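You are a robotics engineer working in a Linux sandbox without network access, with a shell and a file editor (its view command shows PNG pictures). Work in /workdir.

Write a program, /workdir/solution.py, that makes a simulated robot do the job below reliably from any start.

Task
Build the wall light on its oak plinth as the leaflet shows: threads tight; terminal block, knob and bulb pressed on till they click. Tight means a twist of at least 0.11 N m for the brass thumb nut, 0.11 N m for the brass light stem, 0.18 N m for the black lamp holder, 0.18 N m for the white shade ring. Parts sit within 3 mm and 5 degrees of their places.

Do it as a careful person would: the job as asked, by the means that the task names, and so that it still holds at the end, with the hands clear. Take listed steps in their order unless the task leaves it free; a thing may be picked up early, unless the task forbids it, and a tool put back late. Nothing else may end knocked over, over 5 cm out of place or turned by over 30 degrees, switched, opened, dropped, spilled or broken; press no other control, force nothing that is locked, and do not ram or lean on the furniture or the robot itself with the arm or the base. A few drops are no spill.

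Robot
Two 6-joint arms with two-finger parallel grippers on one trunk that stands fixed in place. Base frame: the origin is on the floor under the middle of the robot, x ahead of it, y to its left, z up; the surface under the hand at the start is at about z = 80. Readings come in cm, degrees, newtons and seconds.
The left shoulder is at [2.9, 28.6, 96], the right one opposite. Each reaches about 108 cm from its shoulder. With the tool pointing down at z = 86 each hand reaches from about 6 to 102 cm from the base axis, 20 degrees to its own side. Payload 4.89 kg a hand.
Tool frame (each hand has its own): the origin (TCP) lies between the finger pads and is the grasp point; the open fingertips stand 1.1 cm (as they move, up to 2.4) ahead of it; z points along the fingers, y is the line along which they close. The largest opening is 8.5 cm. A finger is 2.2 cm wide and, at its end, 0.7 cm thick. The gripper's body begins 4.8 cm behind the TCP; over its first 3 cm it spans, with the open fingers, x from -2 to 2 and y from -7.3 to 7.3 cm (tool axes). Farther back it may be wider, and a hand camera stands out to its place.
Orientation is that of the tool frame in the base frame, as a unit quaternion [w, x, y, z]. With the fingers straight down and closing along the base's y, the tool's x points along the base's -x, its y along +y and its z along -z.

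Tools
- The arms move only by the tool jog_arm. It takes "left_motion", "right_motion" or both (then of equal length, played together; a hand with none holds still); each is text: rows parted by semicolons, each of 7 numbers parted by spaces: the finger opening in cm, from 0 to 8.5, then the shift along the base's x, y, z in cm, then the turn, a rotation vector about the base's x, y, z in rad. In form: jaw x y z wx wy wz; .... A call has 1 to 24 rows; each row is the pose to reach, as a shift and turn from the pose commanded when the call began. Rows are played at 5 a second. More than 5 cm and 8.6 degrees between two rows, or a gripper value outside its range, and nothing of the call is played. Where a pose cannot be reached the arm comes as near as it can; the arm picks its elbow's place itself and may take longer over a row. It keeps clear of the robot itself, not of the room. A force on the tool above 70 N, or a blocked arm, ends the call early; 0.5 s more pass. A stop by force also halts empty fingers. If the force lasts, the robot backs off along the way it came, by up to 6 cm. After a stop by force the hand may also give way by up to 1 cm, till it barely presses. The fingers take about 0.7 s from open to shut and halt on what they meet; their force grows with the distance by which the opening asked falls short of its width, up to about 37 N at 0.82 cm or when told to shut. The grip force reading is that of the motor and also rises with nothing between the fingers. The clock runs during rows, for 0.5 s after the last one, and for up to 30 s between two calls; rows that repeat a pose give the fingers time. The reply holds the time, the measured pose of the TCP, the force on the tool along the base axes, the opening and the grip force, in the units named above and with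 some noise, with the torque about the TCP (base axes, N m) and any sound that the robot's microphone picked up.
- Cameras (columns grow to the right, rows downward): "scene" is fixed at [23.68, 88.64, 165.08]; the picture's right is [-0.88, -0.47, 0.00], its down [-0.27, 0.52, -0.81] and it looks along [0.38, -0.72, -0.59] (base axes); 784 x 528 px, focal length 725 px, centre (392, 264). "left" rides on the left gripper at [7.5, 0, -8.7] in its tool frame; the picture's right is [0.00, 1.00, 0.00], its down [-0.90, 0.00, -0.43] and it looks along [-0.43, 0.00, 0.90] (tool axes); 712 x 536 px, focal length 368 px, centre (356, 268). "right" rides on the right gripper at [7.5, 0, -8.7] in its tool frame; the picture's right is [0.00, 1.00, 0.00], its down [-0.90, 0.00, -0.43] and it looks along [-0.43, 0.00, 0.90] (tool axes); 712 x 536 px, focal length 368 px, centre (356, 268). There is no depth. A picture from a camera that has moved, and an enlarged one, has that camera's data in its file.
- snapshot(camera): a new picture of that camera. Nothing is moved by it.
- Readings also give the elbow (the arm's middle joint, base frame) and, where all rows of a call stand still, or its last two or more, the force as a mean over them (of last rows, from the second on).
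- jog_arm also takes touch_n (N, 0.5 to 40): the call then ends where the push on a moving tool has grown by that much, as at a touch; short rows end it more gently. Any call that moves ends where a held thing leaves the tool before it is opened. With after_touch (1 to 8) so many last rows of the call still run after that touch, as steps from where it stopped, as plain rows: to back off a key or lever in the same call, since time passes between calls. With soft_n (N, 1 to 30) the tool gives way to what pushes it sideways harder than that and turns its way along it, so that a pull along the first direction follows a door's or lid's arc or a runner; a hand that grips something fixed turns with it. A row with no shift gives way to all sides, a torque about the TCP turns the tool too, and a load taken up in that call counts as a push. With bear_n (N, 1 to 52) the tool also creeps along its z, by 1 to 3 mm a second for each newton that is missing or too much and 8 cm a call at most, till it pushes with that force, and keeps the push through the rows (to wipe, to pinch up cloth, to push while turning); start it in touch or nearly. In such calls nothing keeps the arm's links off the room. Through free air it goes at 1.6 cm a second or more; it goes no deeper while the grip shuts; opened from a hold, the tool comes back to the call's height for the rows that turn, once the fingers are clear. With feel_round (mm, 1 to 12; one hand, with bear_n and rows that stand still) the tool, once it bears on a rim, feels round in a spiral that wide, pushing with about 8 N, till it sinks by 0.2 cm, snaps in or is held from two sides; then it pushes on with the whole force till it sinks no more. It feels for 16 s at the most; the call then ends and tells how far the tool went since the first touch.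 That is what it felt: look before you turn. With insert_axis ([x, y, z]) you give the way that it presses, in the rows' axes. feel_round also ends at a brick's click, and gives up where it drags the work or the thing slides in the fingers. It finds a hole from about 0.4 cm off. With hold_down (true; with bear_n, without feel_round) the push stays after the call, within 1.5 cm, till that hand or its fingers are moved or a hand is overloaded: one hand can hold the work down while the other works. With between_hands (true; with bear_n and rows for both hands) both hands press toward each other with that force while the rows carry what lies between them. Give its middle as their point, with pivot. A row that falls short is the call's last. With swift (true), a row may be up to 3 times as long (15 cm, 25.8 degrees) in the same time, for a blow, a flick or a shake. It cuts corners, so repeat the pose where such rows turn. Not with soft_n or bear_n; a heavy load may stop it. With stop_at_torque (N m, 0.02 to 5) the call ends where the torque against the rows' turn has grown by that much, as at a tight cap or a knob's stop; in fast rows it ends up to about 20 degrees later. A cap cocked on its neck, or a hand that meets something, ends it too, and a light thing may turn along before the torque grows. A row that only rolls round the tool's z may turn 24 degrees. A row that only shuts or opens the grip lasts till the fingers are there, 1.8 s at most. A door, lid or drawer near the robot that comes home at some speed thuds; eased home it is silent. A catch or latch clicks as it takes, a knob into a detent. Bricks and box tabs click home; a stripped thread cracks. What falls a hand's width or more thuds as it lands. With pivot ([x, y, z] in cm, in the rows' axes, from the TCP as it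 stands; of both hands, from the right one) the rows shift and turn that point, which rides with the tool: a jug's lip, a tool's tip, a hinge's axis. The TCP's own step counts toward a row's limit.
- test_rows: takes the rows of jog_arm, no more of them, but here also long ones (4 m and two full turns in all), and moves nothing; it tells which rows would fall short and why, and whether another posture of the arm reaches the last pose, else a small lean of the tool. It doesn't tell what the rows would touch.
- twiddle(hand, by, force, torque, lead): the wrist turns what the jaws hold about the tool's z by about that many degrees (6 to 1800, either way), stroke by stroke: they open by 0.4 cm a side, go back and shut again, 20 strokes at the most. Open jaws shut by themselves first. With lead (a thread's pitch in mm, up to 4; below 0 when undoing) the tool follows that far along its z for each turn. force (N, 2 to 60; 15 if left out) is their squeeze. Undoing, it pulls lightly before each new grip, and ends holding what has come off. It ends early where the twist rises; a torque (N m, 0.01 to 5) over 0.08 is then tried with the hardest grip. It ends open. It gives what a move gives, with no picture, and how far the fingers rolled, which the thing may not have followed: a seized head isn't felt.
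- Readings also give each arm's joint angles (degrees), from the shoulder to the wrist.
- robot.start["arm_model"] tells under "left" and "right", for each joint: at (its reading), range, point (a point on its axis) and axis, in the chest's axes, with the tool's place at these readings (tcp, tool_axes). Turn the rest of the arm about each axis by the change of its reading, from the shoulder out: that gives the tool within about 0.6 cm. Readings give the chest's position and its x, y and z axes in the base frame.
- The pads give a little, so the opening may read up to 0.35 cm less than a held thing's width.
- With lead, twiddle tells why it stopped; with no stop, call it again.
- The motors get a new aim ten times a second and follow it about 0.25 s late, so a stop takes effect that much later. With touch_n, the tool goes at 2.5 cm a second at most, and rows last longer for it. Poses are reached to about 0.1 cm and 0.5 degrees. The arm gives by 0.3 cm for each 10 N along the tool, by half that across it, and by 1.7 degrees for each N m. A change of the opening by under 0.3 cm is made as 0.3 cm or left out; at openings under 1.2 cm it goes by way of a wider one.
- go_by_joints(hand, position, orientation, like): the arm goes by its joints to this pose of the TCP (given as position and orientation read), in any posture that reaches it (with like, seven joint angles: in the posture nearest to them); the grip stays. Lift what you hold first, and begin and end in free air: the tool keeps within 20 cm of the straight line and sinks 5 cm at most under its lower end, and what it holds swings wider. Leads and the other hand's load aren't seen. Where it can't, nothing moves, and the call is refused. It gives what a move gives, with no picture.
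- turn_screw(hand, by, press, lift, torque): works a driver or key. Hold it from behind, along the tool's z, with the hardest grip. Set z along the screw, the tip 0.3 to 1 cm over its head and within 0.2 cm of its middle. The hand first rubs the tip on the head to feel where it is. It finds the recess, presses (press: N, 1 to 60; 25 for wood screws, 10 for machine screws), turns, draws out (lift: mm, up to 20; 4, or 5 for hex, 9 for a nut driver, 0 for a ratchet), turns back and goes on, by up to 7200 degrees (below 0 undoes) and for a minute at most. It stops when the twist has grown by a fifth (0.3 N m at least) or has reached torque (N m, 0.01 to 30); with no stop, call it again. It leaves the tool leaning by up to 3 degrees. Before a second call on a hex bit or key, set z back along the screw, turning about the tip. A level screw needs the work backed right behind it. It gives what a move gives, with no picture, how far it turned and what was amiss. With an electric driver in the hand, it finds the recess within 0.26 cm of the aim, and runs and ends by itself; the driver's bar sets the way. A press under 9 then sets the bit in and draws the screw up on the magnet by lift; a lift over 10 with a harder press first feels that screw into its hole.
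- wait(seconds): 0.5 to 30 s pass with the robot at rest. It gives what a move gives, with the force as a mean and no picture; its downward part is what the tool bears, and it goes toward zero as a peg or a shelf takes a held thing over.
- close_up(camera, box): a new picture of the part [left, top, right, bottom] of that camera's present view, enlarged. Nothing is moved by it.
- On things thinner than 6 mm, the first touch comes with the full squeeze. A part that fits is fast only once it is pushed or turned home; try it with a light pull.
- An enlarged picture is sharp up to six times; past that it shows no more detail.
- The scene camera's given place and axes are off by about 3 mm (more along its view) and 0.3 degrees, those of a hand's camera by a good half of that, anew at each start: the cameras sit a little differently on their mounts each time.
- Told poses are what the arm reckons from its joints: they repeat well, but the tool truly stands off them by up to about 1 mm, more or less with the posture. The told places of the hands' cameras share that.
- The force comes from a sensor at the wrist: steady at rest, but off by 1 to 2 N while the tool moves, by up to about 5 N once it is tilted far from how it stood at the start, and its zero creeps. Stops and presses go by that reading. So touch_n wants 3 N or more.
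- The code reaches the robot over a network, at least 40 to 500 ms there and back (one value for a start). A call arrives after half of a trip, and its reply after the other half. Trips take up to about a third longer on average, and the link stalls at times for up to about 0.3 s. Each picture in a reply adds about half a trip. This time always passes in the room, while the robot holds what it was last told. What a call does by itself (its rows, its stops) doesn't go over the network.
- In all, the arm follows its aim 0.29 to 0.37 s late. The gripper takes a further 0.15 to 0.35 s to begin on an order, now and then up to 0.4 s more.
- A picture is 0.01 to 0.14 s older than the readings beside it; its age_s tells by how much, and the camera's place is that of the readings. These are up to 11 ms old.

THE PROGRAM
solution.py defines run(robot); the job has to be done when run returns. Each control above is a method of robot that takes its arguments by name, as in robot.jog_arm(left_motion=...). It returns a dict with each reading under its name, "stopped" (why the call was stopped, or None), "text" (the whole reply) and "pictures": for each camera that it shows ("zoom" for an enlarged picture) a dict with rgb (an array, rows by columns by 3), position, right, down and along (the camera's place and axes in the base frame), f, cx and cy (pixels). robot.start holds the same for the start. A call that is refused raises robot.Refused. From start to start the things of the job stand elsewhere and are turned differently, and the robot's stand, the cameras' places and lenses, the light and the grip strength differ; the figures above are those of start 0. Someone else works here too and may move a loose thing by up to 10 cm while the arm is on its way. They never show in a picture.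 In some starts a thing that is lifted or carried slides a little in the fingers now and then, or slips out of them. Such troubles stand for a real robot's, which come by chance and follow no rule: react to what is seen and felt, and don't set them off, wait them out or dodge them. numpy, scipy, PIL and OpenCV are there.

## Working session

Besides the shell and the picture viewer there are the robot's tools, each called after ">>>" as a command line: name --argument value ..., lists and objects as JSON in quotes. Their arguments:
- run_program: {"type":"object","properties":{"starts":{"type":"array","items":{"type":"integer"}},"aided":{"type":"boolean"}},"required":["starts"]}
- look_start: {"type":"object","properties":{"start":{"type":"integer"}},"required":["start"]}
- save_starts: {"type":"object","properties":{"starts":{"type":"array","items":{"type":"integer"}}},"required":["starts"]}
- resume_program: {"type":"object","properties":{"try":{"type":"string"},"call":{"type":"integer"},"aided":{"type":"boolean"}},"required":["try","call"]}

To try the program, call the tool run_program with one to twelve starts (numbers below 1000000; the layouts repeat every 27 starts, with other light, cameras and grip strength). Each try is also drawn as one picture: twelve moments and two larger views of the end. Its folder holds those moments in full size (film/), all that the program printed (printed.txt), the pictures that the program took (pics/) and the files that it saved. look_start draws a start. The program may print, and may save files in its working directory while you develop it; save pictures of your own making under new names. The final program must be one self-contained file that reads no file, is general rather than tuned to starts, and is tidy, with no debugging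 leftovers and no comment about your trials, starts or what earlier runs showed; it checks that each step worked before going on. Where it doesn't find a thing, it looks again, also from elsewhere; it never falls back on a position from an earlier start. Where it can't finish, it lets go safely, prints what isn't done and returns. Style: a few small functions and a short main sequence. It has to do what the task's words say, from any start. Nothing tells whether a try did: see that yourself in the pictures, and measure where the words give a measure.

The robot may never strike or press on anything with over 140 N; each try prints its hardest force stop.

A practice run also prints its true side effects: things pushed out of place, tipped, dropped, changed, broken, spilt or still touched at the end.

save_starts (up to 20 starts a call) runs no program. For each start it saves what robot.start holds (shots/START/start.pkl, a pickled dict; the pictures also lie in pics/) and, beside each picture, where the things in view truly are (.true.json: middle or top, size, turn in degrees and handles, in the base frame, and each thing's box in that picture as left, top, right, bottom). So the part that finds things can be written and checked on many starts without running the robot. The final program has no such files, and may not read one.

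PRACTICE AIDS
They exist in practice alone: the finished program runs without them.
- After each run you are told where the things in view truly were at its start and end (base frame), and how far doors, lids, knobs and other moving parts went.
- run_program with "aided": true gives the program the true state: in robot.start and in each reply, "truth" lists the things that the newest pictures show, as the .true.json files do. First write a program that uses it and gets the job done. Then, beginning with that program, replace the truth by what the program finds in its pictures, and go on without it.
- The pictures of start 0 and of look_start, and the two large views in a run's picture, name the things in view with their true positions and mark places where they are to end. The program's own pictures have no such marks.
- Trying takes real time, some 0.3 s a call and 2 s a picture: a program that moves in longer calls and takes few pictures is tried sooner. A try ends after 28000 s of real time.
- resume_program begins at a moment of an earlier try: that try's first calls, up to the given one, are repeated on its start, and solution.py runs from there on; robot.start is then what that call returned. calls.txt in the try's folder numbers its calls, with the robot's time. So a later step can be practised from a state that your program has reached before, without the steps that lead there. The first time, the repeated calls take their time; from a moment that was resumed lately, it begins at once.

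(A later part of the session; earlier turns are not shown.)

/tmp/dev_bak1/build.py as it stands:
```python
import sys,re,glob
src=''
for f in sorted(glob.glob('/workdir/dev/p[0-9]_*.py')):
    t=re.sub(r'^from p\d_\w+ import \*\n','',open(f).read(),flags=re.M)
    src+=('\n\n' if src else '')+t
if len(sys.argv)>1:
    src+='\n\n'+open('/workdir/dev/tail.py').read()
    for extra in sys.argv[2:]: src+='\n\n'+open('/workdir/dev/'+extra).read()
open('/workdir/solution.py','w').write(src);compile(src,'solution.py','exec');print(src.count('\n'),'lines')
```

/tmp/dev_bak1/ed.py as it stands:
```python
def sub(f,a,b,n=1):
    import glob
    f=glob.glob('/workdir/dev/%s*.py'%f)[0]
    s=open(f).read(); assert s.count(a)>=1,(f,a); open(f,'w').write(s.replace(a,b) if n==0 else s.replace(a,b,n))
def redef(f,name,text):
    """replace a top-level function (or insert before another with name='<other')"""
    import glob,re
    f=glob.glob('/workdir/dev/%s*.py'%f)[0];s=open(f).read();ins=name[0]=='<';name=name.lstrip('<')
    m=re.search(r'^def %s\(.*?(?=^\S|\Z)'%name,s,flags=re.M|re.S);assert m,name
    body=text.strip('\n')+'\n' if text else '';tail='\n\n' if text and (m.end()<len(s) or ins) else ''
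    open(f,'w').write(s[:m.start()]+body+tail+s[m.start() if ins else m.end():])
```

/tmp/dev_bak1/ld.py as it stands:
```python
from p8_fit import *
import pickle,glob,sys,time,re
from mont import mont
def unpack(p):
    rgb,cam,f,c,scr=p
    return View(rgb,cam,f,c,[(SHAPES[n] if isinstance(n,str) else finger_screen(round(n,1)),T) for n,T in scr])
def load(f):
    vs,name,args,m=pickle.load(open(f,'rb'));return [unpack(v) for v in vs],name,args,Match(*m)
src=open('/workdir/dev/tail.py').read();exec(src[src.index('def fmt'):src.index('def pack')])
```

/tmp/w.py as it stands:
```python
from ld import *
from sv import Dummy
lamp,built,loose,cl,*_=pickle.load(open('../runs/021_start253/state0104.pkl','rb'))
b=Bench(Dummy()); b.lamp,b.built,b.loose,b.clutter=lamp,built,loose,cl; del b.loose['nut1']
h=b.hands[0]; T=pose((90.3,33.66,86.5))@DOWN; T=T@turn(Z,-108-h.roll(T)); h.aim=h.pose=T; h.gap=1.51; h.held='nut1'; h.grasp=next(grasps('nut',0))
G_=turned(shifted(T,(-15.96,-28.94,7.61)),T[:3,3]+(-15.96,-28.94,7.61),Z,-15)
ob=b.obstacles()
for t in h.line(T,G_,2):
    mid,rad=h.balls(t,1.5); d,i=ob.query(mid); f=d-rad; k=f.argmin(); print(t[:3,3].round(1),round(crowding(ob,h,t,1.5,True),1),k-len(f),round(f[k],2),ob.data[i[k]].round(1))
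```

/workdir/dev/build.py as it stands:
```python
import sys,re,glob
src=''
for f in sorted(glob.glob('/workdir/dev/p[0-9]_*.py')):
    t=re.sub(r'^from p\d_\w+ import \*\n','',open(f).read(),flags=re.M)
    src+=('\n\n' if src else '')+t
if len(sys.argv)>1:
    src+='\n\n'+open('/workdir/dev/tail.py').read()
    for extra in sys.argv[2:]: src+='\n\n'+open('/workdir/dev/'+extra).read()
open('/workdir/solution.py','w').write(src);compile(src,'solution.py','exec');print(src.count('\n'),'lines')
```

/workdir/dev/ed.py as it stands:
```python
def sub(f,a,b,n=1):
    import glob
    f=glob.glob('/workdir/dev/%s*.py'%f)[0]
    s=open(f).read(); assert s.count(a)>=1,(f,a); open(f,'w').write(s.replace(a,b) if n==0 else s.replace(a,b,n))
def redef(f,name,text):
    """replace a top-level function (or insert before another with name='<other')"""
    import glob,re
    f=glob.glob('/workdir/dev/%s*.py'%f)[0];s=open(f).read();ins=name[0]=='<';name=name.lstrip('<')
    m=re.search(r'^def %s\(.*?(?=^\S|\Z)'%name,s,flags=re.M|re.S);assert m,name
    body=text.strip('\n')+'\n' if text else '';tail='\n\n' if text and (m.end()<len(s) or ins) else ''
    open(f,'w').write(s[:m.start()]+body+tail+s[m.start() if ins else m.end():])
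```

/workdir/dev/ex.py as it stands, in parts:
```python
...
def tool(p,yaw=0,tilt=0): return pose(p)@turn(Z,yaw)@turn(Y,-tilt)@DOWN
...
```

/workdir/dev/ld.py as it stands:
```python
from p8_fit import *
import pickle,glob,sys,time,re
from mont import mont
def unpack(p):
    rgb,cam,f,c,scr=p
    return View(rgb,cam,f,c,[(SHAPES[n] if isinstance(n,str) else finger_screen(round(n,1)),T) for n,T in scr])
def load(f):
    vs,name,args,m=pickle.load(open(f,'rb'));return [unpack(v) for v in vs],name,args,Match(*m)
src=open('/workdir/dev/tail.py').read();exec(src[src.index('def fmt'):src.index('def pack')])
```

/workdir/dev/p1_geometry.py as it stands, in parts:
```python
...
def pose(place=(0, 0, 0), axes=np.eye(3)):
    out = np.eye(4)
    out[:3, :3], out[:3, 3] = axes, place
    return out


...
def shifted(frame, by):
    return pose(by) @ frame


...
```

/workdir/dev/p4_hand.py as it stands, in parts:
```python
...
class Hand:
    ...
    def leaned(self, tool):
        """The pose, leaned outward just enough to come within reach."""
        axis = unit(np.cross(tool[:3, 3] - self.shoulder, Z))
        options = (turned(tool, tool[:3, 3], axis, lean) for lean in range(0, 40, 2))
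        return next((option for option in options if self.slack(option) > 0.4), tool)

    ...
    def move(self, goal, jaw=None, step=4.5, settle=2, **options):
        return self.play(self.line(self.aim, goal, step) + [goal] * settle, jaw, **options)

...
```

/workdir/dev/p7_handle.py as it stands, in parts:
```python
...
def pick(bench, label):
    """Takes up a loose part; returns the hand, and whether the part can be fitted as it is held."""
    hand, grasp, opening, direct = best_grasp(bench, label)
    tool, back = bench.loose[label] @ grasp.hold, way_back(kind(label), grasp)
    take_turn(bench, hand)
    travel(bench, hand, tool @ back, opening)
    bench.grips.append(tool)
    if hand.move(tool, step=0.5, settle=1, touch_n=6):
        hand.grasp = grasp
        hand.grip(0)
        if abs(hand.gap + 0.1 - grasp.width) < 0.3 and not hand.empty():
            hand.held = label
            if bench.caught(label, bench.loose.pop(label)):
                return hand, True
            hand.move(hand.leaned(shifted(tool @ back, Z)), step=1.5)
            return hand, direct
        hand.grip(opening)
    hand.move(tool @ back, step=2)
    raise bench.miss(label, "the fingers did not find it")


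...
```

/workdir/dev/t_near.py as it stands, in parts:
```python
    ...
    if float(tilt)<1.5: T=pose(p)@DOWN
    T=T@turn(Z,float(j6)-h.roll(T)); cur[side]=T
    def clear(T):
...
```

```bash
cd /workdir; sed -n 112,118p runs/021_start253/log.txt | cut -c1-700; grep -n "def travel" -A28 runs/021_start253/solution.py | head -40; cat dev/sv.py | head -30
```

```text
  #112 t194 (3s) l n6 [3.20 -0.57 4.61 1.23 -0.32 0.13 0.26]  -> p[90.3, 33.73, 85.67] tilt0.3 j6 -108 gap3.20 g0 F[-0.4, -0.8, -0.3] M[0.12, -0.07, 0.06]  left joints allow a turn about the tool's z of: [60.0, -280.0]
  #113 t197 (3s) l n7 [3.20 0.00 0.00 -2.60 0.00 0.00 0.00] {'touch_n': 6} -> p[90.27, 33.7, 83.04] tilt0.3 j6 -108 gap3.20 g0 F[0.7, -0.6, -0.4] M[0.11, 0.1, 0.04]  left joints allow a turn about the tool's z of: [60.0, -280.0]
  #114 t198 (3s) l n1 [0.00 0.00 0.00 0.00 0.00 0.00 0.00]  -> p[90.27, 33.7, 83.04] tilt0.3 j6 -108 gap1.51 g31 F[0.4, -1.0, -0.2] M[0.14, 0.06, 0.04]  left joints allow a turn about the tool's z of: [60.0, -280.0]
  #115 t200 (4s) l n5 [0.00 0.00 0.00 3.60 0.00 0.00 0.00]  -> p[90.3, 33.66, 86.5] tilt0.1 j6 -108 gap1.51 g32 F[0.6, -0.8, -2.4] M[-0.1, 0.14, 0.0]  left joints allow a turn about the tool's z of: [60.0, -280.0]
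#115 t200 r319 > aim_at_place left
  #117 t204 (4s) l n10 [0.00 -15.96 -28.94 7.61 -0.00 -0.00 -0.26] {'touch_n': 5} -> p[90.0, 33.11, 86.65] tilt0.1 j6 -109 gap1.51 g31 F[-1.8, -2.3, -2.5] M[0.13, -0.15, 0.08] stopped in row 1 (left hand): the force on the tool changed by as much as was asked; the commanded pose now lies on the row's line, as far along as the tool got left joints allow a turn about the tool's z of: [60.0, -280.0] stopped in row 1 (left hand): the force on the tool changed by as much as was asked; the commanded pose now lies on the row's line, as far along as the tool got
#117 t204 r329 ! aim_at_place the arm was stopped on its way
783:def travel(bench, hand, goal, jaw=None):
784-    """Takes the hand to the goal by a way that is clear, for the fingers as they are and as they will be, and not needlessly high."""
785-    obstacles, gaps = bench.obstacles(), {round(hand.gap, 1), round(jaw or hand.gap, 1)}
786-
787-    def cost(*points):
788-        way = [tool for a, b in zip(points, points[1:]) for tool in hand.line(a, b, 2)]
789-        return sum(0.2 + max(crowding(obstacles, hand, tool, gap, hand.held) for gap in gaps) + max(0, TABLE + 9 - tool[2, 3]) / 20 for tool in way[:-1])
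790-
791-    def way_up(tool, height):
792-        starts = [tool], [tool, shifted(tool, -12 * X)], [tool, hand.leaned(tool @ pose(-12 * Z))]
793-        ways = [[*start, hand.leaned(shifted(start[-1], max(height - start[-1][2, 3], 0) * Z))] for start in starts]
794-        return ways[0] if cost(*ways[0]) < 20 else min(ways, key=lambda way: cost(*way))
795-
796-    ways = [[hand.aim, goal]]
797-    for rise in 0, 2, 5, 9, 14, 20, 28:
798-        height = max(hand.aim[2, 3], goal[2, 3]) + rise
799-        out, back = way_up(hand.aim, height), way_up(goal, height)[::-1]
800-        ways += [out + back] + [out + [pose((55, 20 * hand.sign, height)) @ DOWN] + back] * (rise in (9, 20))
801-    for best, way in sorted(((cost(*way), way) for way in ways), key=lambda option: option[0]):
802-        poses = [tool for a, b in zip(way, way[1:]) if not np.allclose(a, b) for tool in hand.line(a, b) + [b]] + [goal]
803-        if hand.can_play(poses, jaw or hand.jaw):
804-            if hand.play(poses, jaw, **(dict(touch_n=5) if best > HIT else {})):
805-                return
806-            raise Mishap("the arm was stopped on its way")
807-    raise Mishap("the arm has no way there")
808-
809-
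810-def take_turn(bench, hand):
811-    """Sends the other hand to its rest."""
from p8_fit import *
from dbg import draw,fmt
import pickle,json,glob,time,sys
STARTS=[108,109,110,111,113,114,116,117,120,122,123,130]
PL=json.load(open('/workdir/dev/plinths.json'));PL['19']=[86,-5]
def old_survey(s):
    return [View(rgb,cam,f,c-.5,[(finger_screen(round(gap,1)),tool)]) for rgb,cam,f,c,tool,gap in pickle.load(open('/workdir/runs/013_start%d/survey.pkl'%s,'rb'))]
NAMES={'brass cover rose':'rose','brass gallery cup':'cup','green enamel shade':'shade','lever terminal block':'block','brass thumb nut':'nut','black dimmer knob':'knob','brass light stem':'stem','black lamp holder':'holder','white shade ring':'ring','opal globe bulb':'bulb'}
def parts(s):
    out=[]
    for f in sorted(glob.glob('/workdir/shots/%d/pics/*.true.json'%(s%27))):
        for t in json.load(open(f))['things']:
            if t['name'] in NAMES and not any(np.allclose(t['centre'],o[1],atol=.3) for o in out): out.append((NAMES[t['name']],np.array(t['centre']),t['yaw'],t['tilt']))
    return out
class Dummy:
    def __init__(s,n=0): s.start=pickle.load(open('/workdir/shots/%d/start.pkl'%n,'rb'))
def hmap(P,res=.2):
    H=np.full((int(80/res),int(150/res)),np.nan)
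    i=((112-P[:,0])/res).astype(int);j=((75-P[:,1])/res).astype(int);k=(i>=0)&(i<H.shape[0])&(j>=0)&(j<H.shape[1])
    o=np.argsort(P[k,2]);H[i[k][o],j[k][o]]=P[k,2][o]
    H=cv2.dilate(np.nan_to_num(H).astype(np.float32),np.ones((2,2)))
    im=cv2.applyColorMap(np.clip(np.sqrt(np.clip(H-79.7,0,30)/30)*255,0,255).astype(np.uint8),cv2.COLORMAP_TURBO);im[H==0]=0
    return im
```

```bash
cd /workdir/dev; sed -i 's/T@turn(Z,float(j6)-h.roll(T))/T@turn(Z,-float(j6)-h.roll(T))/' t_near.py; sed -i 's/turn(Z,-108-h.roll(T))/turn(Z,108-h.roll(T))/' /tmp/w.py; PYTHONPATH=.:$PYTHONPATH OMP_NUM_THREADS=1 python3 /tmp/w.py | head -6;  OMP_NUM_THREADS=1 python3 t_near.py 021 245 2.5 346 | sed 's/np.float64//g'; echo;  OMP_NUM_THREADS=1 python3 t_near.py 021 253 3 115| sed 's/np.float64//g'
```

```text
[89.4 32.  86.9] 1018.3 -8 -0.06 [ 91.4  39.  100.2]
[88.4 30.3 87.4] 17.2 -8 0.39 [ 91.4  39.  100.2]
[87.5 28.6 87.8] 0.3 -8 1.75 [ 91.4  38.9 100.4]
[86.5 26.9 88.3] 0.0 -8 3.01 [ 87.8  39.  100.3]
[85.6 25.1 88.7] 0.0 -8 4.55 [ 87.8  39.  100.3]
[84.7 23.4 89.2] 0.0 -23 5.88 [83.5 23.8 80.9]
338 624 l n18 [86.74 36.22 85.03] 45.2 -123 end ((3.2), -8) line ((1.7), -8)  F[-1.5, -1.4, 0.6] M[0.11, -0.11, -0.05]  left joints allow 
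344 635 l n24 [90.13 38.26 87.05] 30.7 53 end ((2.5), -2) line ((1.9), -2)  F[-0.6, -1.6, 0.1] M[0.21, -0.07, 0.02]  left joints allow a
345 637 l n5 [90.06 38.43 84.46] 30.0 61 end ((1.4), -2) line ((1.4), -2)  F[-1.0, -1.6, 0.2] M[0.2, -0.12, -0.01]  left joints allow a
346 640 l n7 [90.59 39.65 82.13] 30.0 60 end ((0.7), -2) line ((0.7), -2) {'touch_n': 6} F[-1.1, -1.6, 0.5] M[0.18, -0.12, 0.0]  left joints allow a 
   nearest to forearm end: out -0.9 radial 6.6 [ 75.6  42.2 100.7] [ 82.2  41.3 100.4]
   all clutter [(-26, (0.3), array([95.7, 38.8, 82.2])), (-25, (0.3), array([95.7, 38.3, 82.7])), (-31, (0.5), array([96. , 38.8, 82.1])), (-24, (0.5), array([95.7, 38.3, 83. ]))]
347 642 l n1 [90.63 39.65 82.16] 30.0 60 end ((0.6), -2) line ((0.6), -2)  F[-0.8, -1.1, 0.3] M[0.15, -0.08, -0.01]  left joints allow 
348 644 l n5 [90.03 38.4  85.47] 30.0 61 end ((1.8), -2) line ((0.8), -2)  F[-1.0, -1.3, -1.3] M[0.23, -0.14, -0.01]  left joints allow
427 799 l n4 [76.55 37.08 86.31] 0.1 53 end ((2.8), -10) line ((2.1), -11)  F[0.3, -0.7, -1.1] M[0.1, 0.05, 0.01]  left joints allow a t

109 190 l n4 [90.89 29.11 84.41] 20.2 -117 end ((2.0), -2) line ((2.0), -2)  F[0.5, -2.2, -0.4] M[0.32, 0.03, 0.07]  left joints allow a 
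112 194 l n6 [90.3  33.73 85.67] 0.3 -108 end ((0.9), -10) line ((0.9), -10)  F[-0.4, -0.8, -0.3] M[0.12, -0.07, 0.06]  left joints allow 
113 197 l n7 [90.27 33.7  83.04] 0.3 -108 end ((0.6), -9) line ((0.6), -9) {'touch_n': 6} F[0.7, -0.6, -0.4] M[0.11, 0.1, 0.04]  left joints allow a t
114 198 l n1 [90.27 33.7  83.04] 0.3 -108 end ((0.6), -9) line ((0.6), -9)  F[0.4, -1.0, -0.2] M[0.14, 0.06, 0.04]  left joints allow a 
115 200 l n5 [90.3  33.66 86.5 ] 0.1 -108 end ((0.4), -7) line ((0.4), -7)  F[0.6, -0.8, -2.4] M[-0.1, 0.14, 0.0]  left joints allow a t
   nearest to forearm end: out -5.3 radial 10.6 [ 79.5  46.4 110.7] [ 82.2  41.3 100.4]
   all clutter [(-7, (0.4), array([ 91.4,  39. , 100.2])), (-8, (0.7), array([ 91.4,  39. , 100.2])), (-10, (1.2), array([ 91.3,  38.7, 101.3])), (-11, (1.5), array([ 91.1,  38.9, 100.6]))]
117 204 l n10 [90.   33.11 86.65] 0.1 -109 end ((0.4), -8) line ((0.4), -8) {'touch_n': 5} F[-1.8, -2.3, -2.5] M[0.13, -0.15, 0.08] stopped in row 1 (l
119 208 l n13 [57.93 13.32 85.05] 0.1 -109 end ((27.1), -8) line ((0.3), -8)  F[0.1, 0.2, 0.1] M[-0.03, 0.0, 0.05]  left joints allow a tu
```

```bash
cd /workdir/dev; cat > /tmp/e6.py <<'E'
from ed import *
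sub('p7_','''hand.move(hand.leaned(shifted(tool @ back, Z)), step=1.5)''','''hand.move(hand.leaned(shifted(tool @ back, (1 + tool[2, 2]) * Z)), step=1.5)''')
E
PYTHONPATH=.:$PYTHONPATH python3 /tmp/e6.py; cd ..; python3 dev/build.py dev
```

```text
1452 lines
```

>>> run_program --starts '[256,258,259,264,266,267,269,272]'

```text
start 256: the program ran to its end; ended at 892 s after 550 calls; force stops 0; side effects: none; picture: runs/022_start256/film.png
truly, at the start (base frame, cm): brass cover rose middle [87.7, 23.7, 83.4], turned -114.0 degrees; brass gallery cup middle [73.1, 19.5, 81.5], turned -70.0 degrees; green enamel shade middle [85.5, -16.5, 82.4], turned -90.0 degrees; lever terminal block middle [66.5, 23.6, 81.4], turned 0.0 degrees; brass thumb nut middle [69.2, 11.3, 81.7], turned -44.0 degrees; brass thumb nut middle [69.3, 35.7, 81.7], turned -145.0 degrees; black dimmer knob middle [68.6, -7.2, 81.7], turned 56.0 degrees; brass light stem middle [80.6, 33.4, 81.8], turned -135.0 degrees; black lamp holder middle [56.8, -3.1, 82.2], turned -128.0 degrees; white shade ring middle [59.3, -19.7, 80.6], turned 145.0 degrees; opal globe bulb middle [71.5, -15.2, 84.1], turned -90.0 degrees; oak moulding middle [72.0, -39.0, 84.0], turned -90.0 degrees; drill driver chuck middle [88.7, 46.0, 100.7], turned to -0.0 degrees (shut 0.0, open 360.0); green block battery middle [79.0, -33.0, 80.8], turned -90.0 degrees; smoke detector test button middle [84.8, -38.0, 83.4], slid to -0.0 (shut 0.0, open 0.4); oak light plinth middle [81.0, 5.0, 83.9], turned -90.0 degrees
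truly, at the end (base frame, cm): brass cover rose middle [81.2, 7.3, 85.6], turned -90.0 degrees; brass gallery cup middle [81.2, 7.3, 93.3], turned -85.0 degrees; green enamel shade middle [81.2, 7.3, 96.8], turned -26.0 degrees; brass thumb nut middle [81.2, 11.0, 86.5], turned -98.0 degrees; brass thumb nut middle [81.1, 3.8, 86.5], turned 164.0 degrees; black dimmer knob middle [81.1, -1.3, 84.3], turned 56.0 degrees; brass light stem middle [81.2, 7.3, 90.5], turned 74.0 degrees; black lamp holder middle [81.2, 7.3, 95.0], turned -140.0 degrees; white shade ring middle [81.2, 7.3, 96.1], turned 136.0 degrees; opal globe bulb middle [81.2, 7.3, 99.3], turned -73.0 degrees
truly, parts that move: drill driver chuck turns from 0 (shut) to 360 (open) degrees: -0 at the start, -0 to -0 on the way, -0 at the end; smoke detector test button slides from 0 (shut) to 4 (open) mm: -0 at the start, -0 to -0 on the way, -0 at the end; drill driver direction switch slides from 0 (shut) to 8 (open) mm: 0 at the start, 0 to 0 on the way, 0 at the end; drill driver battery release button slides from 0 (shut) to 4 (open) mm: -0 at the start, -0 to -0 on the way, -0 at the end; arbor press ram slides from 0 (shut) to 40 (open) mm: -0 at the start, -0 to -0 on the way, -0 at the end; glue gun trigger slides from 0 (shut) to 12 (open) mm: -0 at the start, -0 to -0 on the way, -0 at the end; glue gun switch turns from -8 (shut) to 8 (open) degrees: -8 at the start, -8 to -8 on the way, -8 at the end; arbor press lever turns from 0 (shut) to 100 (open) degrees: -0 at the start, -0 to -0 on the way, -0 at the end
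nut1: it is not where it was seen
The wall light is built.

start 258: the program ran to its end; ended at 960 s after 566 calls; force stops 0; side effects: none; picture: runs/022_start258/film.png
truly, at the start (base frame, cm): brass cover rose middle [88.9, 32.0, 83.4], turned 82.0 degrees; brass gallery cup middle [67.3, 29.3, 81.5], turned -71.0 degrees; green enamel shade middle [87.6, -13.2, 82.4], turned 78.0 degrees; lever terminal block middle [68.8, 17.2, 81.6], turned 22.0 degrees; brass thumb nut middle [82.8, 43.3, 80.8], turned -2.0 degrees; brass thumb nut middle [65.2, 36.7, 80.8], turned -94.0 degrees; black dimmer knob middle [56.4, 5.6, 80.8], turned 77.0 degrees; brass light stem middle [68.2, 22.6, 81.8], turned -64.0 degrees; black lamp holder middle [67.5, -1.8, 83.1], turned 51.0 degrees; white shade ring middle [71.6, -19.8, 81.5], turned -44.0 degrees; opal globe bulb middle [57.5, -11.4, 81.9], turned -135.0 degrees; drill driver chuck middle [88.7, 51.0, 100.7], turned to -0.0 degrees (shut 0.0, open 360.0); drill driver trigger middle [98.2, 51.0, 95.9], slid to -0.0 (shut 0.0, open 0.8); drill driver middle [99.5, 51.0, 94.4], turned 90.0 degrees; blue crew t-shirt middle [84.0, 66.3, 84.5], its own corners (two of the hem, then the upper outer ends) [[73.2, 65.5, 80.8], [85.0, 66.9, 80.1], [73.6, 59.8, 80.1], [76.7, 72.3, 80.1]], the middle of its top edge [96.7, 63.1, 80.3], 11% lying open
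truly, at the end (base frame, cm): brass cover rose middle [81.1, 12.4, 85.6], turned 90.0 degrees; brass gallery cup middle [81.0, 12.4, 93.3], turned -90.0 degrees; green enamel shade middle [81.0, 12.4, 96.8], turned 124.0 degrees; brass thumb nut middle [81.0, 16.1, 86.5], turned -39.0 degrees; brass thumb nut middle [81.0, 8.9, 86.5], turned -117.0 degrees; black dimmer knob middle [81.0, 3.8, 84.3], turned 136.0 degrees; brass light stem middle [81.1, 12.4, 90.5], turned -61.0 degrees; black lamp holder middle [81.1, 12.4, 95.0], turned 29.0 degrees; white shade ring middle [81.1, 12.4, 96.1], turned -46.0 degrees; opal globe bulb middle [81.1, 12.4, 99.3], turned -136.0 degrees
truly, parts that move: drill driver chuck turns from 0 (shut) to 360 (open) degrees: -0 at the start, -0 to -0 on the way, -0 at the end; drill driver trigger slides from 0 (shut) to 8 (open) mm: -0 at the start, -0 to -0 on the way, -0 at the end; drill driver direction switch slides from 0 (shut) to 8 (open) mm: 0 at the start, 0 to 0 on the way, 0 at the end; drill driver battery release button slides from 0 (shut) to 4 (open) mm: -0 at the start, -0 to -0 on the way, -0 at the end; glue gun trigger slides from 0 (shut) to 12 (open) mm: -0 at the start, -0 to -0 on the way, -0 at the end; arbor press ram slides from 0 (shut) to 40 (open) mm: -0 at the start, -0 to -0 on the way, -0 at the end; smoke detector test button slides from 0 (shut) to 4 (open) mm: -0 at the start, -0 to -0 on the way, -0 at the end; glue gun switch turns from -8 (shut) to 8 (open) degrees: -8 at the start, -8 to -8 on the way, -8 at the end
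nut1: it is not where it was seen
The wall light is built.

start 259: the program ran to its end; ended at 907 s after 527 calls; force stops 0; side effects: none; picture: runs/022_start259/film.png
truly, at the start (base frame, cm): brass cover rose middle [81.5, 18.5, 83.4], turned -90.0 degrees; brass gallery cup middle [62.6, 17.6, 81.5], turned -150.0 degrees; green enamel shade middle [80.5, -21.5, 82.4], turned -90.0 degrees; lever terminal block middle [78.2, 33.4, 80.7], turned 35.0 degrees; brass thumb nut middle [66.2, 9.8, 81.7], turned 96.0 degrees; brass thumb nut middle [63.9, 34.2, 80.8], turned 157.0 degrees; black dimmer knob middle [63.0, -5.5, 81.7], turned 8.0 degrees; brass light stem middle [67.9, 28.2, 81.8], turned 138.0 degrees; black lamp holder middle [54.1, -11.3, 82.2], turned -133.0 degrees; white shade ring middle [64.3, -34.1, 80.6], turned 103.0 degrees; opal globe bulb middle [66.5, -20.2, 84.1], turned -90.0 degrees; oak moulding middle [67.0, -44.0, 84.0], turned -90.0 degrees; green block battery middle [74.0, -38.0, 80.8], turned -90.0 degrees; oak light plinth middle [76.0, 0.0, 83.9], turned -90.0 degrees; drill driver chuck middle [83.7, 41.0, 100.7], turned to -0.0 degrees (shut 0.0, open 360.0); smoke detector test button middle [79.8, -43.0, 83.4], slid to -0.0 (shut 0.0, open 0.4)
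truly, at the end (base frame, cm): brass cover rose middle [76.2, 2.3, 85.6], turned -90.0 degrees; brass gallery cup middle [76.2, 2.3, 93.3], turned -165.0 degrees; green enamel shade middle [76.2, 2.3, 96.8], turned -70.0 degrees; lever terminal block middle [76.1, 2.4, 84.0], turned 90.0 degrees; brass thumb nut middle [76.1, 6.0, 86.5], turned 41.0 degrees; brass thumb nut middle [76.1, -1.2, 86.5], turned 90.0 degrees; black dimmer knob middle [76.0, -6.3, 84.3], turned 38.0 degrees; brass light stem middle [76.2, 2.3, 90.5], turned 74.0 degrees; black lamp holder middle [76.2, 2.3, 95.0], turned -161.0 degrees; white shade ring middle [76.2, 2.3, 96.1], turned 113.0 degrees; opal globe bulb middle [76.2, 2.3, 99.3], turned -72.0 degrees; glue gun switch middle [75.0, -62.0, 94.9], turned to -8.0 degrees (shut -8.0, open 8.0); oak moulding middle [67.0, -44.0, 84.0], turned -90.0 degrees
truly, parts that move: drill driver chuck turns from 0 (shut) to 360 (open) degrees: -0 at the start, -0 to -0 on the way, -0 at the end; smoke detector test button slides from 0 (shut) to 4 (open) mm: -0 at the start, -0 to -0 on the way, -0 at the end; glue gun switch turns from -8 (shut) to 8 (open) degrees: -8 at the start, -8 to -8 on the way, -8 at the end; drill driver trigger slides from 0 (shut) to 8 (open) mm: -0 at the start, -0 to -0 on the way, -0 at the end; drill driver direction switch slides from 0 (shut) to 8 (open) mm: 0 at the start, 0 to 0 on the way, 0 at the end; arbor press ram slides from 0 (shut) to 40 (open) mm: -0 at the start, -0 to -0 on the way, -0 at the end; arbor press lever turns from 0 (shut) to 100 (open) degrees: -0 at the start, -0 to -0 on the way, -0 at the end; fluted dowel slides from 0 (shut) to 25 (open) mm: 0 at the start, 0 to 0 on the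 way, 0 at the end
The wall light is built.

start 264: the program ran to its end; ended at 1147 s after 565 calls; force stops 0; side effects: none; picture: runs/022_start264/film.png
truly, at the start (base frame, cm): brass cover rose middle [81.5, 23.5, 83.4], turned -90.0 degrees; brass gallery cup middle [68.5, 22.9, 81.5], turned -19.0 degrees; green enamel shade middle [82.8, -17.1, 82.4], turned -104.0 degrees; lever terminal block middle [66.5, 12.7, 81.6], turned 134.0 degrees; brass thumb nut middle [62.8, 27.4, 81.7], turned 43.0 degrees; brass thumb nut middle [61.6, 38.4, 80.8], turned -51.0 degrees; black dimmer knob middle [62.4, 3.7, 81.7], turned 36.0 degrees; brass light stem middle [80.1, 42.1, 80.9], turned -146.0 degrees; black lamp holder middle [64.8, -6.8, 83.1], turned -31.0 degrees; white shade ring middle [69.5, -25.8, 81.5], turned 42.0 degrees; opal globe bulb middle [56.6, -13.9, 81.9], turned 17.0 degrees; drill driver chuck middle [83.7, 46.0, 100.7], turned to -0.0 degrees (shut 0.0, open 360.0); oak light plinth middle [76.0, 5.0, 83.9], turned -90.0 degrees; wall light kit board middle [76.0, 5.0, 81.0], turned -90.0 degrees; drill driver trigger middle [93.2, 46.0, 95.9], slid to -0.0 (shut 0.0, open 0.8); oak moulding middle [67.0, -39.0, 84.0], turned -90.0 degrees
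truly, at the end (base frame, cm): brass cover rose middle [76.2, 7.4, 85.6], turned -91.0 degrees; brass gallery cup middle [76.1, 7.4, 93.3], turned -37.0 degrees; green enamel shade middle [76.1, 7.5, 96.8], turned -76.0 degrees; lever terminal block middle [76.1, 7.5, 84.0], turned 90.0 degrees; brass thumb nut middle [76.1, 3.9, 86.5], turned -39.0 degrees; brass thumb nut middle [76.1, 11.1, 86.5], turned -102.0 degrees; black dimmer knob middle [76.0, -1.2, 84.3], turned -24.0 degrees; brass light stem middle [76.2, 7.4, 90.5], turned -65.0 degrees; black lamp holder middle [76.2, 7.4, 95.0], turned -68.0 degrees; white shade ring middle [76.2, 7.4, 96.1], turned 41.0 degrees; opal globe bulb middle [76.2, 7.4, 99.3], turned 59.0 degrees; glue gun switch middle [75.0, -57.0, 94.9], turned to -8.0 degrees (shut -8.0, open 8.0); oak moulding middle [67.0, -39.0, 84.0], turned -90.0 degrees; glue gun trigger middle [74.1, -55.5, 88.5], slid to -0.0 (shut 0.0, open 1.2)
truly, parts that move: drill driver chuck turns from 0 (shut) to 360 (open) degrees: -0 at the start, -0 to -0 on the way, -0 at the end; drill driver trigger slides from 0 (shut) to 8 (open) mm: -0 at the start, -0 to -0 on the way, -0 at the end; drill driver direction switch slides from 0 (shut) to 8 (open) mm: 0 at the start, 0 to 0 on the way, 0 at the end; glue gun switch turns from -8 (shut) to 8 (open) degrees: -8 at the start, -8 to -8 on the way, -8 at the end; drill driver battery release button slides from 0 (shut) to 4 (open) mm: -0 at the start, -0 to -0 on the way, -0 at the end; arbor press lever turns from 0 (shut) to 100 (open) degrees: -0 at the start, -0 to -0 on the way, -0 at the end; arbor press ram slides from 0 (shut) to 40 (open) mm: -0 at the start, -0 to -0 on the way, -0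 at the end; smoke detector test button slides from 0 (shut) to 4 (open) mm: -0 at the start, -0 to -0 on the way, -0 at the end
The wall light is built.

start 266: the program ran to its end; ended at 1069 s after 643 calls; force stops 0; side effects: none; picture: runs/022_start266/film.png
truly, at the start (base frame, cm): brass cover rose middle [86.5, 18.5, 83.4], turned -90.0 degrees; brass gallery cup middle [83.1, 34.4, 80.6], turned -55.0 degrees; green enamel shade middle [85.5, -21.5, 82.4], turned -90.0 degrees; lever terminal block middle [66.5, 22.3, 81.4], turned -1.0 degrees; brass thumb nut middle [71.2, 7.6, 81.7], turned 81.0 degrees; brass thumb nut middle [68.2, 33.9, 80.8], turned 12.0 degrees; black dimmer knob middle [69.9, -6.4, 81.7], turned 136.0 degrees; brass light stem middle [75.7, 17.5, 81.8], turned -40.0 degrees; black lamp holder middle [61.8, -10.5, 82.2], turned 98.0 degrees; white shade ring middle [72.8, -29.4, 81.5], turned 147.0 degrees; opal globe bulb middle [58.6, -19.0, 81.9], turned 120.0 degrees; oak moulding middle [72.0, -44.0, 84.0], turned -90.0 degrees; drill driver chuck middle [88.7, 41.0, 100.7], turned to -0.0 degrees (shut 0.0, open 360.0); green block battery middle [79.0, -38.0, 80.8], turned -90.0 degrees
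truly, at the end (base frame, cm): brass cover rose middle [81.2, 2.3, 85.6], turned -91.0 degrees; brass gallery cup middle [81.2, 2.3, 93.3], turned -86.0 degrees; green enamel shade middle [81.1, 2.4, 96.8], turned -59.0 degrees; brass thumb nut middle [81.1, 6.0, 86.5], turned 59.0 degrees; brass thumb nut middle [81.1, -1.2, 86.5], turned -40.0 degrees; black dimmer knob middle [81.0, -6.3, 84.3], turned 105.0 degrees; brass light stem middle [81.2, 2.3, 90.5], turned 75.0 degrees; black lamp holder middle [81.2, 2.3, 95.0], turned 66.0 degrees; white shade ring middle [81.2, 2.3, 96.1], turned 156.0 degrees; opal globe bulb middle [81.2, 2.3, 99.3], turned 179.0 degrees
truly, parts that move: drill driver chuck turns from 0 (shut) to 360 (open) degrees: -0 at the start, -0 to -0 on the way, 0 at the end; drill driver trigger slides from 0 (shut) to 8 (open) mm: -0 at the start, -0 to -0 on the way, -0 at the end; drill driver direction switch slides from 0 (shut) to 8 (open) mm: 0 at the start, 0 to 0 on the way, 0 at the end; arbor press lever turns from 0 (shut) to 100 (open) degrees: -0 at the start, -0 to -0 on the way, -0 at the end; glue gun switch turns from -8 (shut) to 8 (open) degrees: -8 at the start, -8 to -8 on the way, -8 at the end; arbor press ram slides from 0 (shut) to 40 (open) mm: -0 at the start, -0 to -0 on the way, -0 at the end; smoke detector test button slides from 0 (shut) to 4 (open) mm: -0 at the start, -0 to -0 on the way, -0 at the end; fluted dowel slides from 0 (shut) to 25 (open) mm: 0 at the start, 0 to 0 on the way, 0 at the end
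nut1: it is not where it was seen
knob: there is no room to grip it
The wall light is built.

start 267: the program ran to its end; ended at 916 s after 537 calls; force stops 0; side effects: none; picture: runs/022_start267/film.png
truly, at the start (base frame, cm): brass cover rose middle [89.3, 18.6, 83.4], turned 54.0 degrees; brass gallery cup middle [77.0, 33.9, 80.6], turned -39.0 degrees; green enamel shade middle [85.5, -21.5, 82.4], turned -90.0 degrees; lever terminal block middle [66.5, 19.7, 81.4], turned -162.0 degrees; brass thumb nut middle [75.4, 13.6, 81.7], turned -84.0 degrees; brass thumb nut middle [69.0, 25.1, 81.7], turned 81.0 degrees; black dimmer knob middle [64.3, 2.4, 80.8], turned 5.0 degrees; brass light stem middle [85.4, 30.1, 81.8], turned 19.0 degrees; black lamp holder middle [59.6, -7.1, 82.2], turned 82.0 degrees; white shade ring middle [68.9, -33.2, 80.6], turned 24.0 degrees; opal globe bulb middle [62.4, -19.9, 81.9], turned 119.0 degrees; oak moulding middle [72.0, -44.0, 84.0], turned -90.0 degrees; green block battery middle [79.0, -38.0, 80.8], turned -90.0 degrees; smoke detector test button middle [84.8, -43.0, 83.4], slid to -0.0 (shut 0.0, open 0.4); drill driver chuck middle [88.7, 41.0, 100.7], turned to -0.0 degrees (shut 0.0, open 360.0); smoke detector middle [87.0, -43.0, 81.5], turned -90.0 degrees
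truly, at the end (base frame, cm): brass cover rose middle [81.1, 2.3, 85.6], turned 90.0 degrees; brass gallery cup middle [81.2, 2.2, 93.3], turned -74.0 degrees; green enamel shade middle [81.1, 2.2, 96.8], turned -61.0 degrees; lever terminal block middle [81.0, 2.4, 84.0], turned -90.0 degrees; brass thumb nut middle [81.0, 6.0, 86.5], turned -137.0 degrees; brass thumb nut middle [81.0, -1.2, 86.5], turned -4.0 degrees; black dimmer knob middle [81.0, -6.3, 84.3], turned -54.0 degrees; brass light stem middle [81.1, 2.3, 90.5], turned 75.0 degrees; black lamp holder middle [81.1, 2.3, 95.0], turned 44.0 degrees; white shade ring middle [81.1, 2.3, 96.1], turned 30.0 degrees; opal globe bulb middle [81.1, 2.3, 99.3], turned 165.0 degrees
truly, parts that move: smoke detector test button slides from 0 (shut) to 4 (open) mm: -0 at the start, -0 to -0 on the way, -0 at the end; drill driver chuck turns from 0 (shut) to 360 (open) degrees: -0 at the start, -0 to -0 on the way, -0 at the end; drill driver trigger slides from 0 (shut) to 8 (open) mm: -0 at the start, -0 to -0 on the way, -0 at the end; drill driver direction switch slides from 0 (shut) to 8 (open) mm: 0 at the start, 0 to 0 on the way, 0 at the end; arbor press lever turns from 0 (shut) to 100 (open) degrees: -0 at the start, -0 to -0 on the way, -0 at the end; arbor press ram slides from 0 (shut) to 40 (open) mm: -0 at the start, -0 to -0 on the way, -0 at the end; glue gun trigger slides from 0 (shut) to 12 (open) mm: -0 at the start, -0 to -0 on the way, -0 at the end; glue gun switch turns from -8 (shut) to 8 (open) degrees: -8 at the start, -8 to -8 on the way, -8 at the end
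The wall light is built.

start 269: the program ran to its end; ended at 1090 s after 551 calls; force stops 0; side effects: none; picture: runs/022_start269/film.png
truly, at the start (base frame, cm): brass cover rose middle [86.5, 18.5, 83.4], turned -90.0 degrees; brass gallery cup middle [76.9, 17.3, 81.5], turned -174.0 degrees; green enamel shade middle [85.5, -21.5, 82.4], turned -90.0 degrees; lever terminal block middle [83.3, 26.9, 81.6], turned 173.0 degrees; brass thumb nut middle [67.8, 18.0, 81.7], turned -138.0 degrees; brass thumb nut middle [66.7, 32.0, 80.8], turned 5.0 degrees; black dimmer knob middle [63.4, -12.1, 80.8], turned 117.0 degrees; brass light stem middle [87.4, 30.7, 81.8], turned 64.0 degrees; black lamp holder middle [60.4, -3.7, 82.2], turned -150.0 degrees; white shade ring middle [67.8, -27.8, 81.5], turned 3.0 degrees; opal globe bulb middle [71.5, -20.2, 84.1], turned -90.0 degrees; oak moulding middle [72.0, -44.0, 84.0], turned -90.0 degrees; green block battery middle [79.0, -38.0, 80.8], turned -90.0 degrees; drill driver chuck middle [88.7, 41.0, 100.7], turned to -0.0 degrees (shut 0.0, open 360.0); oak light plinth middle [81.0, 0.0, 83.9], turned -90.0 degrees
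truly, at the end (base frame, cm): brass cover rose middle [81.1, 2.4, 85.6], turned -90.0 degrees; brass gallery cup middle [81.1, 2.3, 93.3], turned 170.0 degrees; green enamel shade middle [81.0, 2.5, 96.8], turned -61.0 degrees; brass thumb nut middle [81.0, 6.1, 86.5], turned 143.0 degrees; brass thumb nut middle [80.9, -1.1, 86.5], turned -28.0 degrees; black dimmer knob middle [80.9, -6.2, 84.3], turned 176.0 degrees; brass light stem middle [81.1, 2.4, 90.5], turned 134.0 degrees; black lamp holder middle [81.1, 2.4, 95.0], turned 177.0 degrees; white shade ring middle [81.1, 2.4, 96.1], turned 3.0 degrees; opal globe bulb middle [81.1, 2.4, 99.3], turned -75.0 degrees
truly, parts that move: drill driver chuck turns from 0 (shut) to 360 (open) degrees: -0 at the start, -0 to -0 on the way, -0 at the end; drill driver direction switch slides from 0 (shut) to 8 (open) mm: 0 at the start, 0 to 0 on the way, 0 at the end; drill driver trigger slides from 0 (shut) to 8 (open) mm: -0 at the start, -0 to -0 on the way, -0 at the end; drill driver battery release button slides from 0 (shut) to 4 (open) mm: -0 at the start, -0 to -0 on the way, -0 at the end; arbor press lever turns from 0 (shut) to 100 (open) degrees: -0 at the start, -0 to -0 on the way, -0 at the end; glue gun switch turns from -8 (shut) to 8 (open) degrees: -8 at the start, -8 to -8 on the way, -8 at the end; arbor press ram slides from 0 (shut) to 40 (open) mm: -0 at the start, -0 to -0 on the way, -0 at the end; smoke detector test button slides from 0 (shut) to 4 (open) mm: -0 at the start, -0 to -0 on the way, -0 at the end
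cup: it is not where it was seen
The wall light is built.

start 272: the program ran to its end; ended at 1062 s after 615 calls; force stops 0; side effects: none; picture: runs/022_start272/film.png
truly, at the start (base frame, cm): brass cover rose middle [89.6, 21.2, 83.4], turned 84.0 degrees; brass gallery cup middle [78.0, 34.2, 80.6], turned -127.0 degrees; green enamel shade middle [88.8, -21.7, 82.4], turned 100.0 degrees; lever terminal block middle [66.5, 5.2, 81.4], turned 6.0 degrees; brass thumb nut middle [69.9, 9.9, 81.7], turned 97.0 degrees; brass thumb nut middle [66.1, 26.5, 80.8], turned 7.0 degrees; black dimmer knob middle [59.4, -6.6, 80.8], turned 70.0 degrees; brass light stem middle [90.9, 40.3, 80.9], turned -117.0 degrees; black lamp holder middle [70.2, -10.6, 83.1], turned 31.0 degrees; white shade ring middle [67.3, -25.8, 81.5], turned -66.0 degrees; opal globe bulb middle [60.4, -21.2, 81.9], turned -127.0 degrees; oak moulding middle [72.0, -44.0, 84.0], turned -90.0 degrees; drill driver chuck middle [88.7, 41.0, 100.7], turned to -0.0 degrees (shut 0.0, open 360.0); green block battery middle [79.0, -38.0, 80.8], turned -90.0 degrees
truly, at the end (base frame, cm): brass cover rose middle [81.1, 2.4, 85.6], turned 89.0 degrees; brass gallery cup middle [81.1, 2.4, 93.3], turned -161.0 degrees; green enamel shade middle [81.1, 2.4, 96.8], turned 134.0 degrees; lever terminal block middle [81.1, 2.5, 84.0], turned 90.0 degrees; brass thumb nut middle [81.1, 6.1, 86.5], turned 17.0 degrees; brass thumb nut middle [81.0, -1.1, 86.5], turned -75.0 degrees; brass light stem middle [81.1, 2.4, 90.5], turned -103.0 degrees; black lamp holder middle [81.1, 2.4, 95.0], turned -3.0 degrees; white shade ring middle [81.1, 2.4, 96.1], turned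 -77.0 degrees; opal globe bulb middle [81.1, 2.4, 99.3], turned -39.0 degrees
truly, parts that move: drill driver chuck turns from 0 (shut) to 360 (open) degrees: -0 at the start, -0 to -0 on the way, -0 at the end; drill driver trigger slides from 0 (shut) to 8 (open) mm: -0 at the start, -0 to -0 on the way, -0 at the end; drill driver direction switch slides from 0 (shut) to 8 (open) mm: 0 at the start, 0 to 0 on the way, 0 at the end; drill driver battery release button slides from 0 (shut) to 4 (open) mm: -0 at the start, -0 to -0 on the way, -0 at the end; arbor press lever turns from 0 (shut) to 100 (open) degrees: -0 at the start, -0 to -0 on the way, -0 at the end; glue gun switch turns from -8 (shut) to 8 (open) degrees: -8 at the start, -8 to -8 on the way, -8 at the end; arbor press ram slides from 0 (shut) to 40 (open) mm: -0 at the start, -0 to -0 on the way, -0 at the end; smoke detector test button slides from 0 (shut) to 4 (open) mm: -0 at the start, -0 to -0 on the way, -0 at the end
rose: the fingers did not find it
The wall light is built.
```

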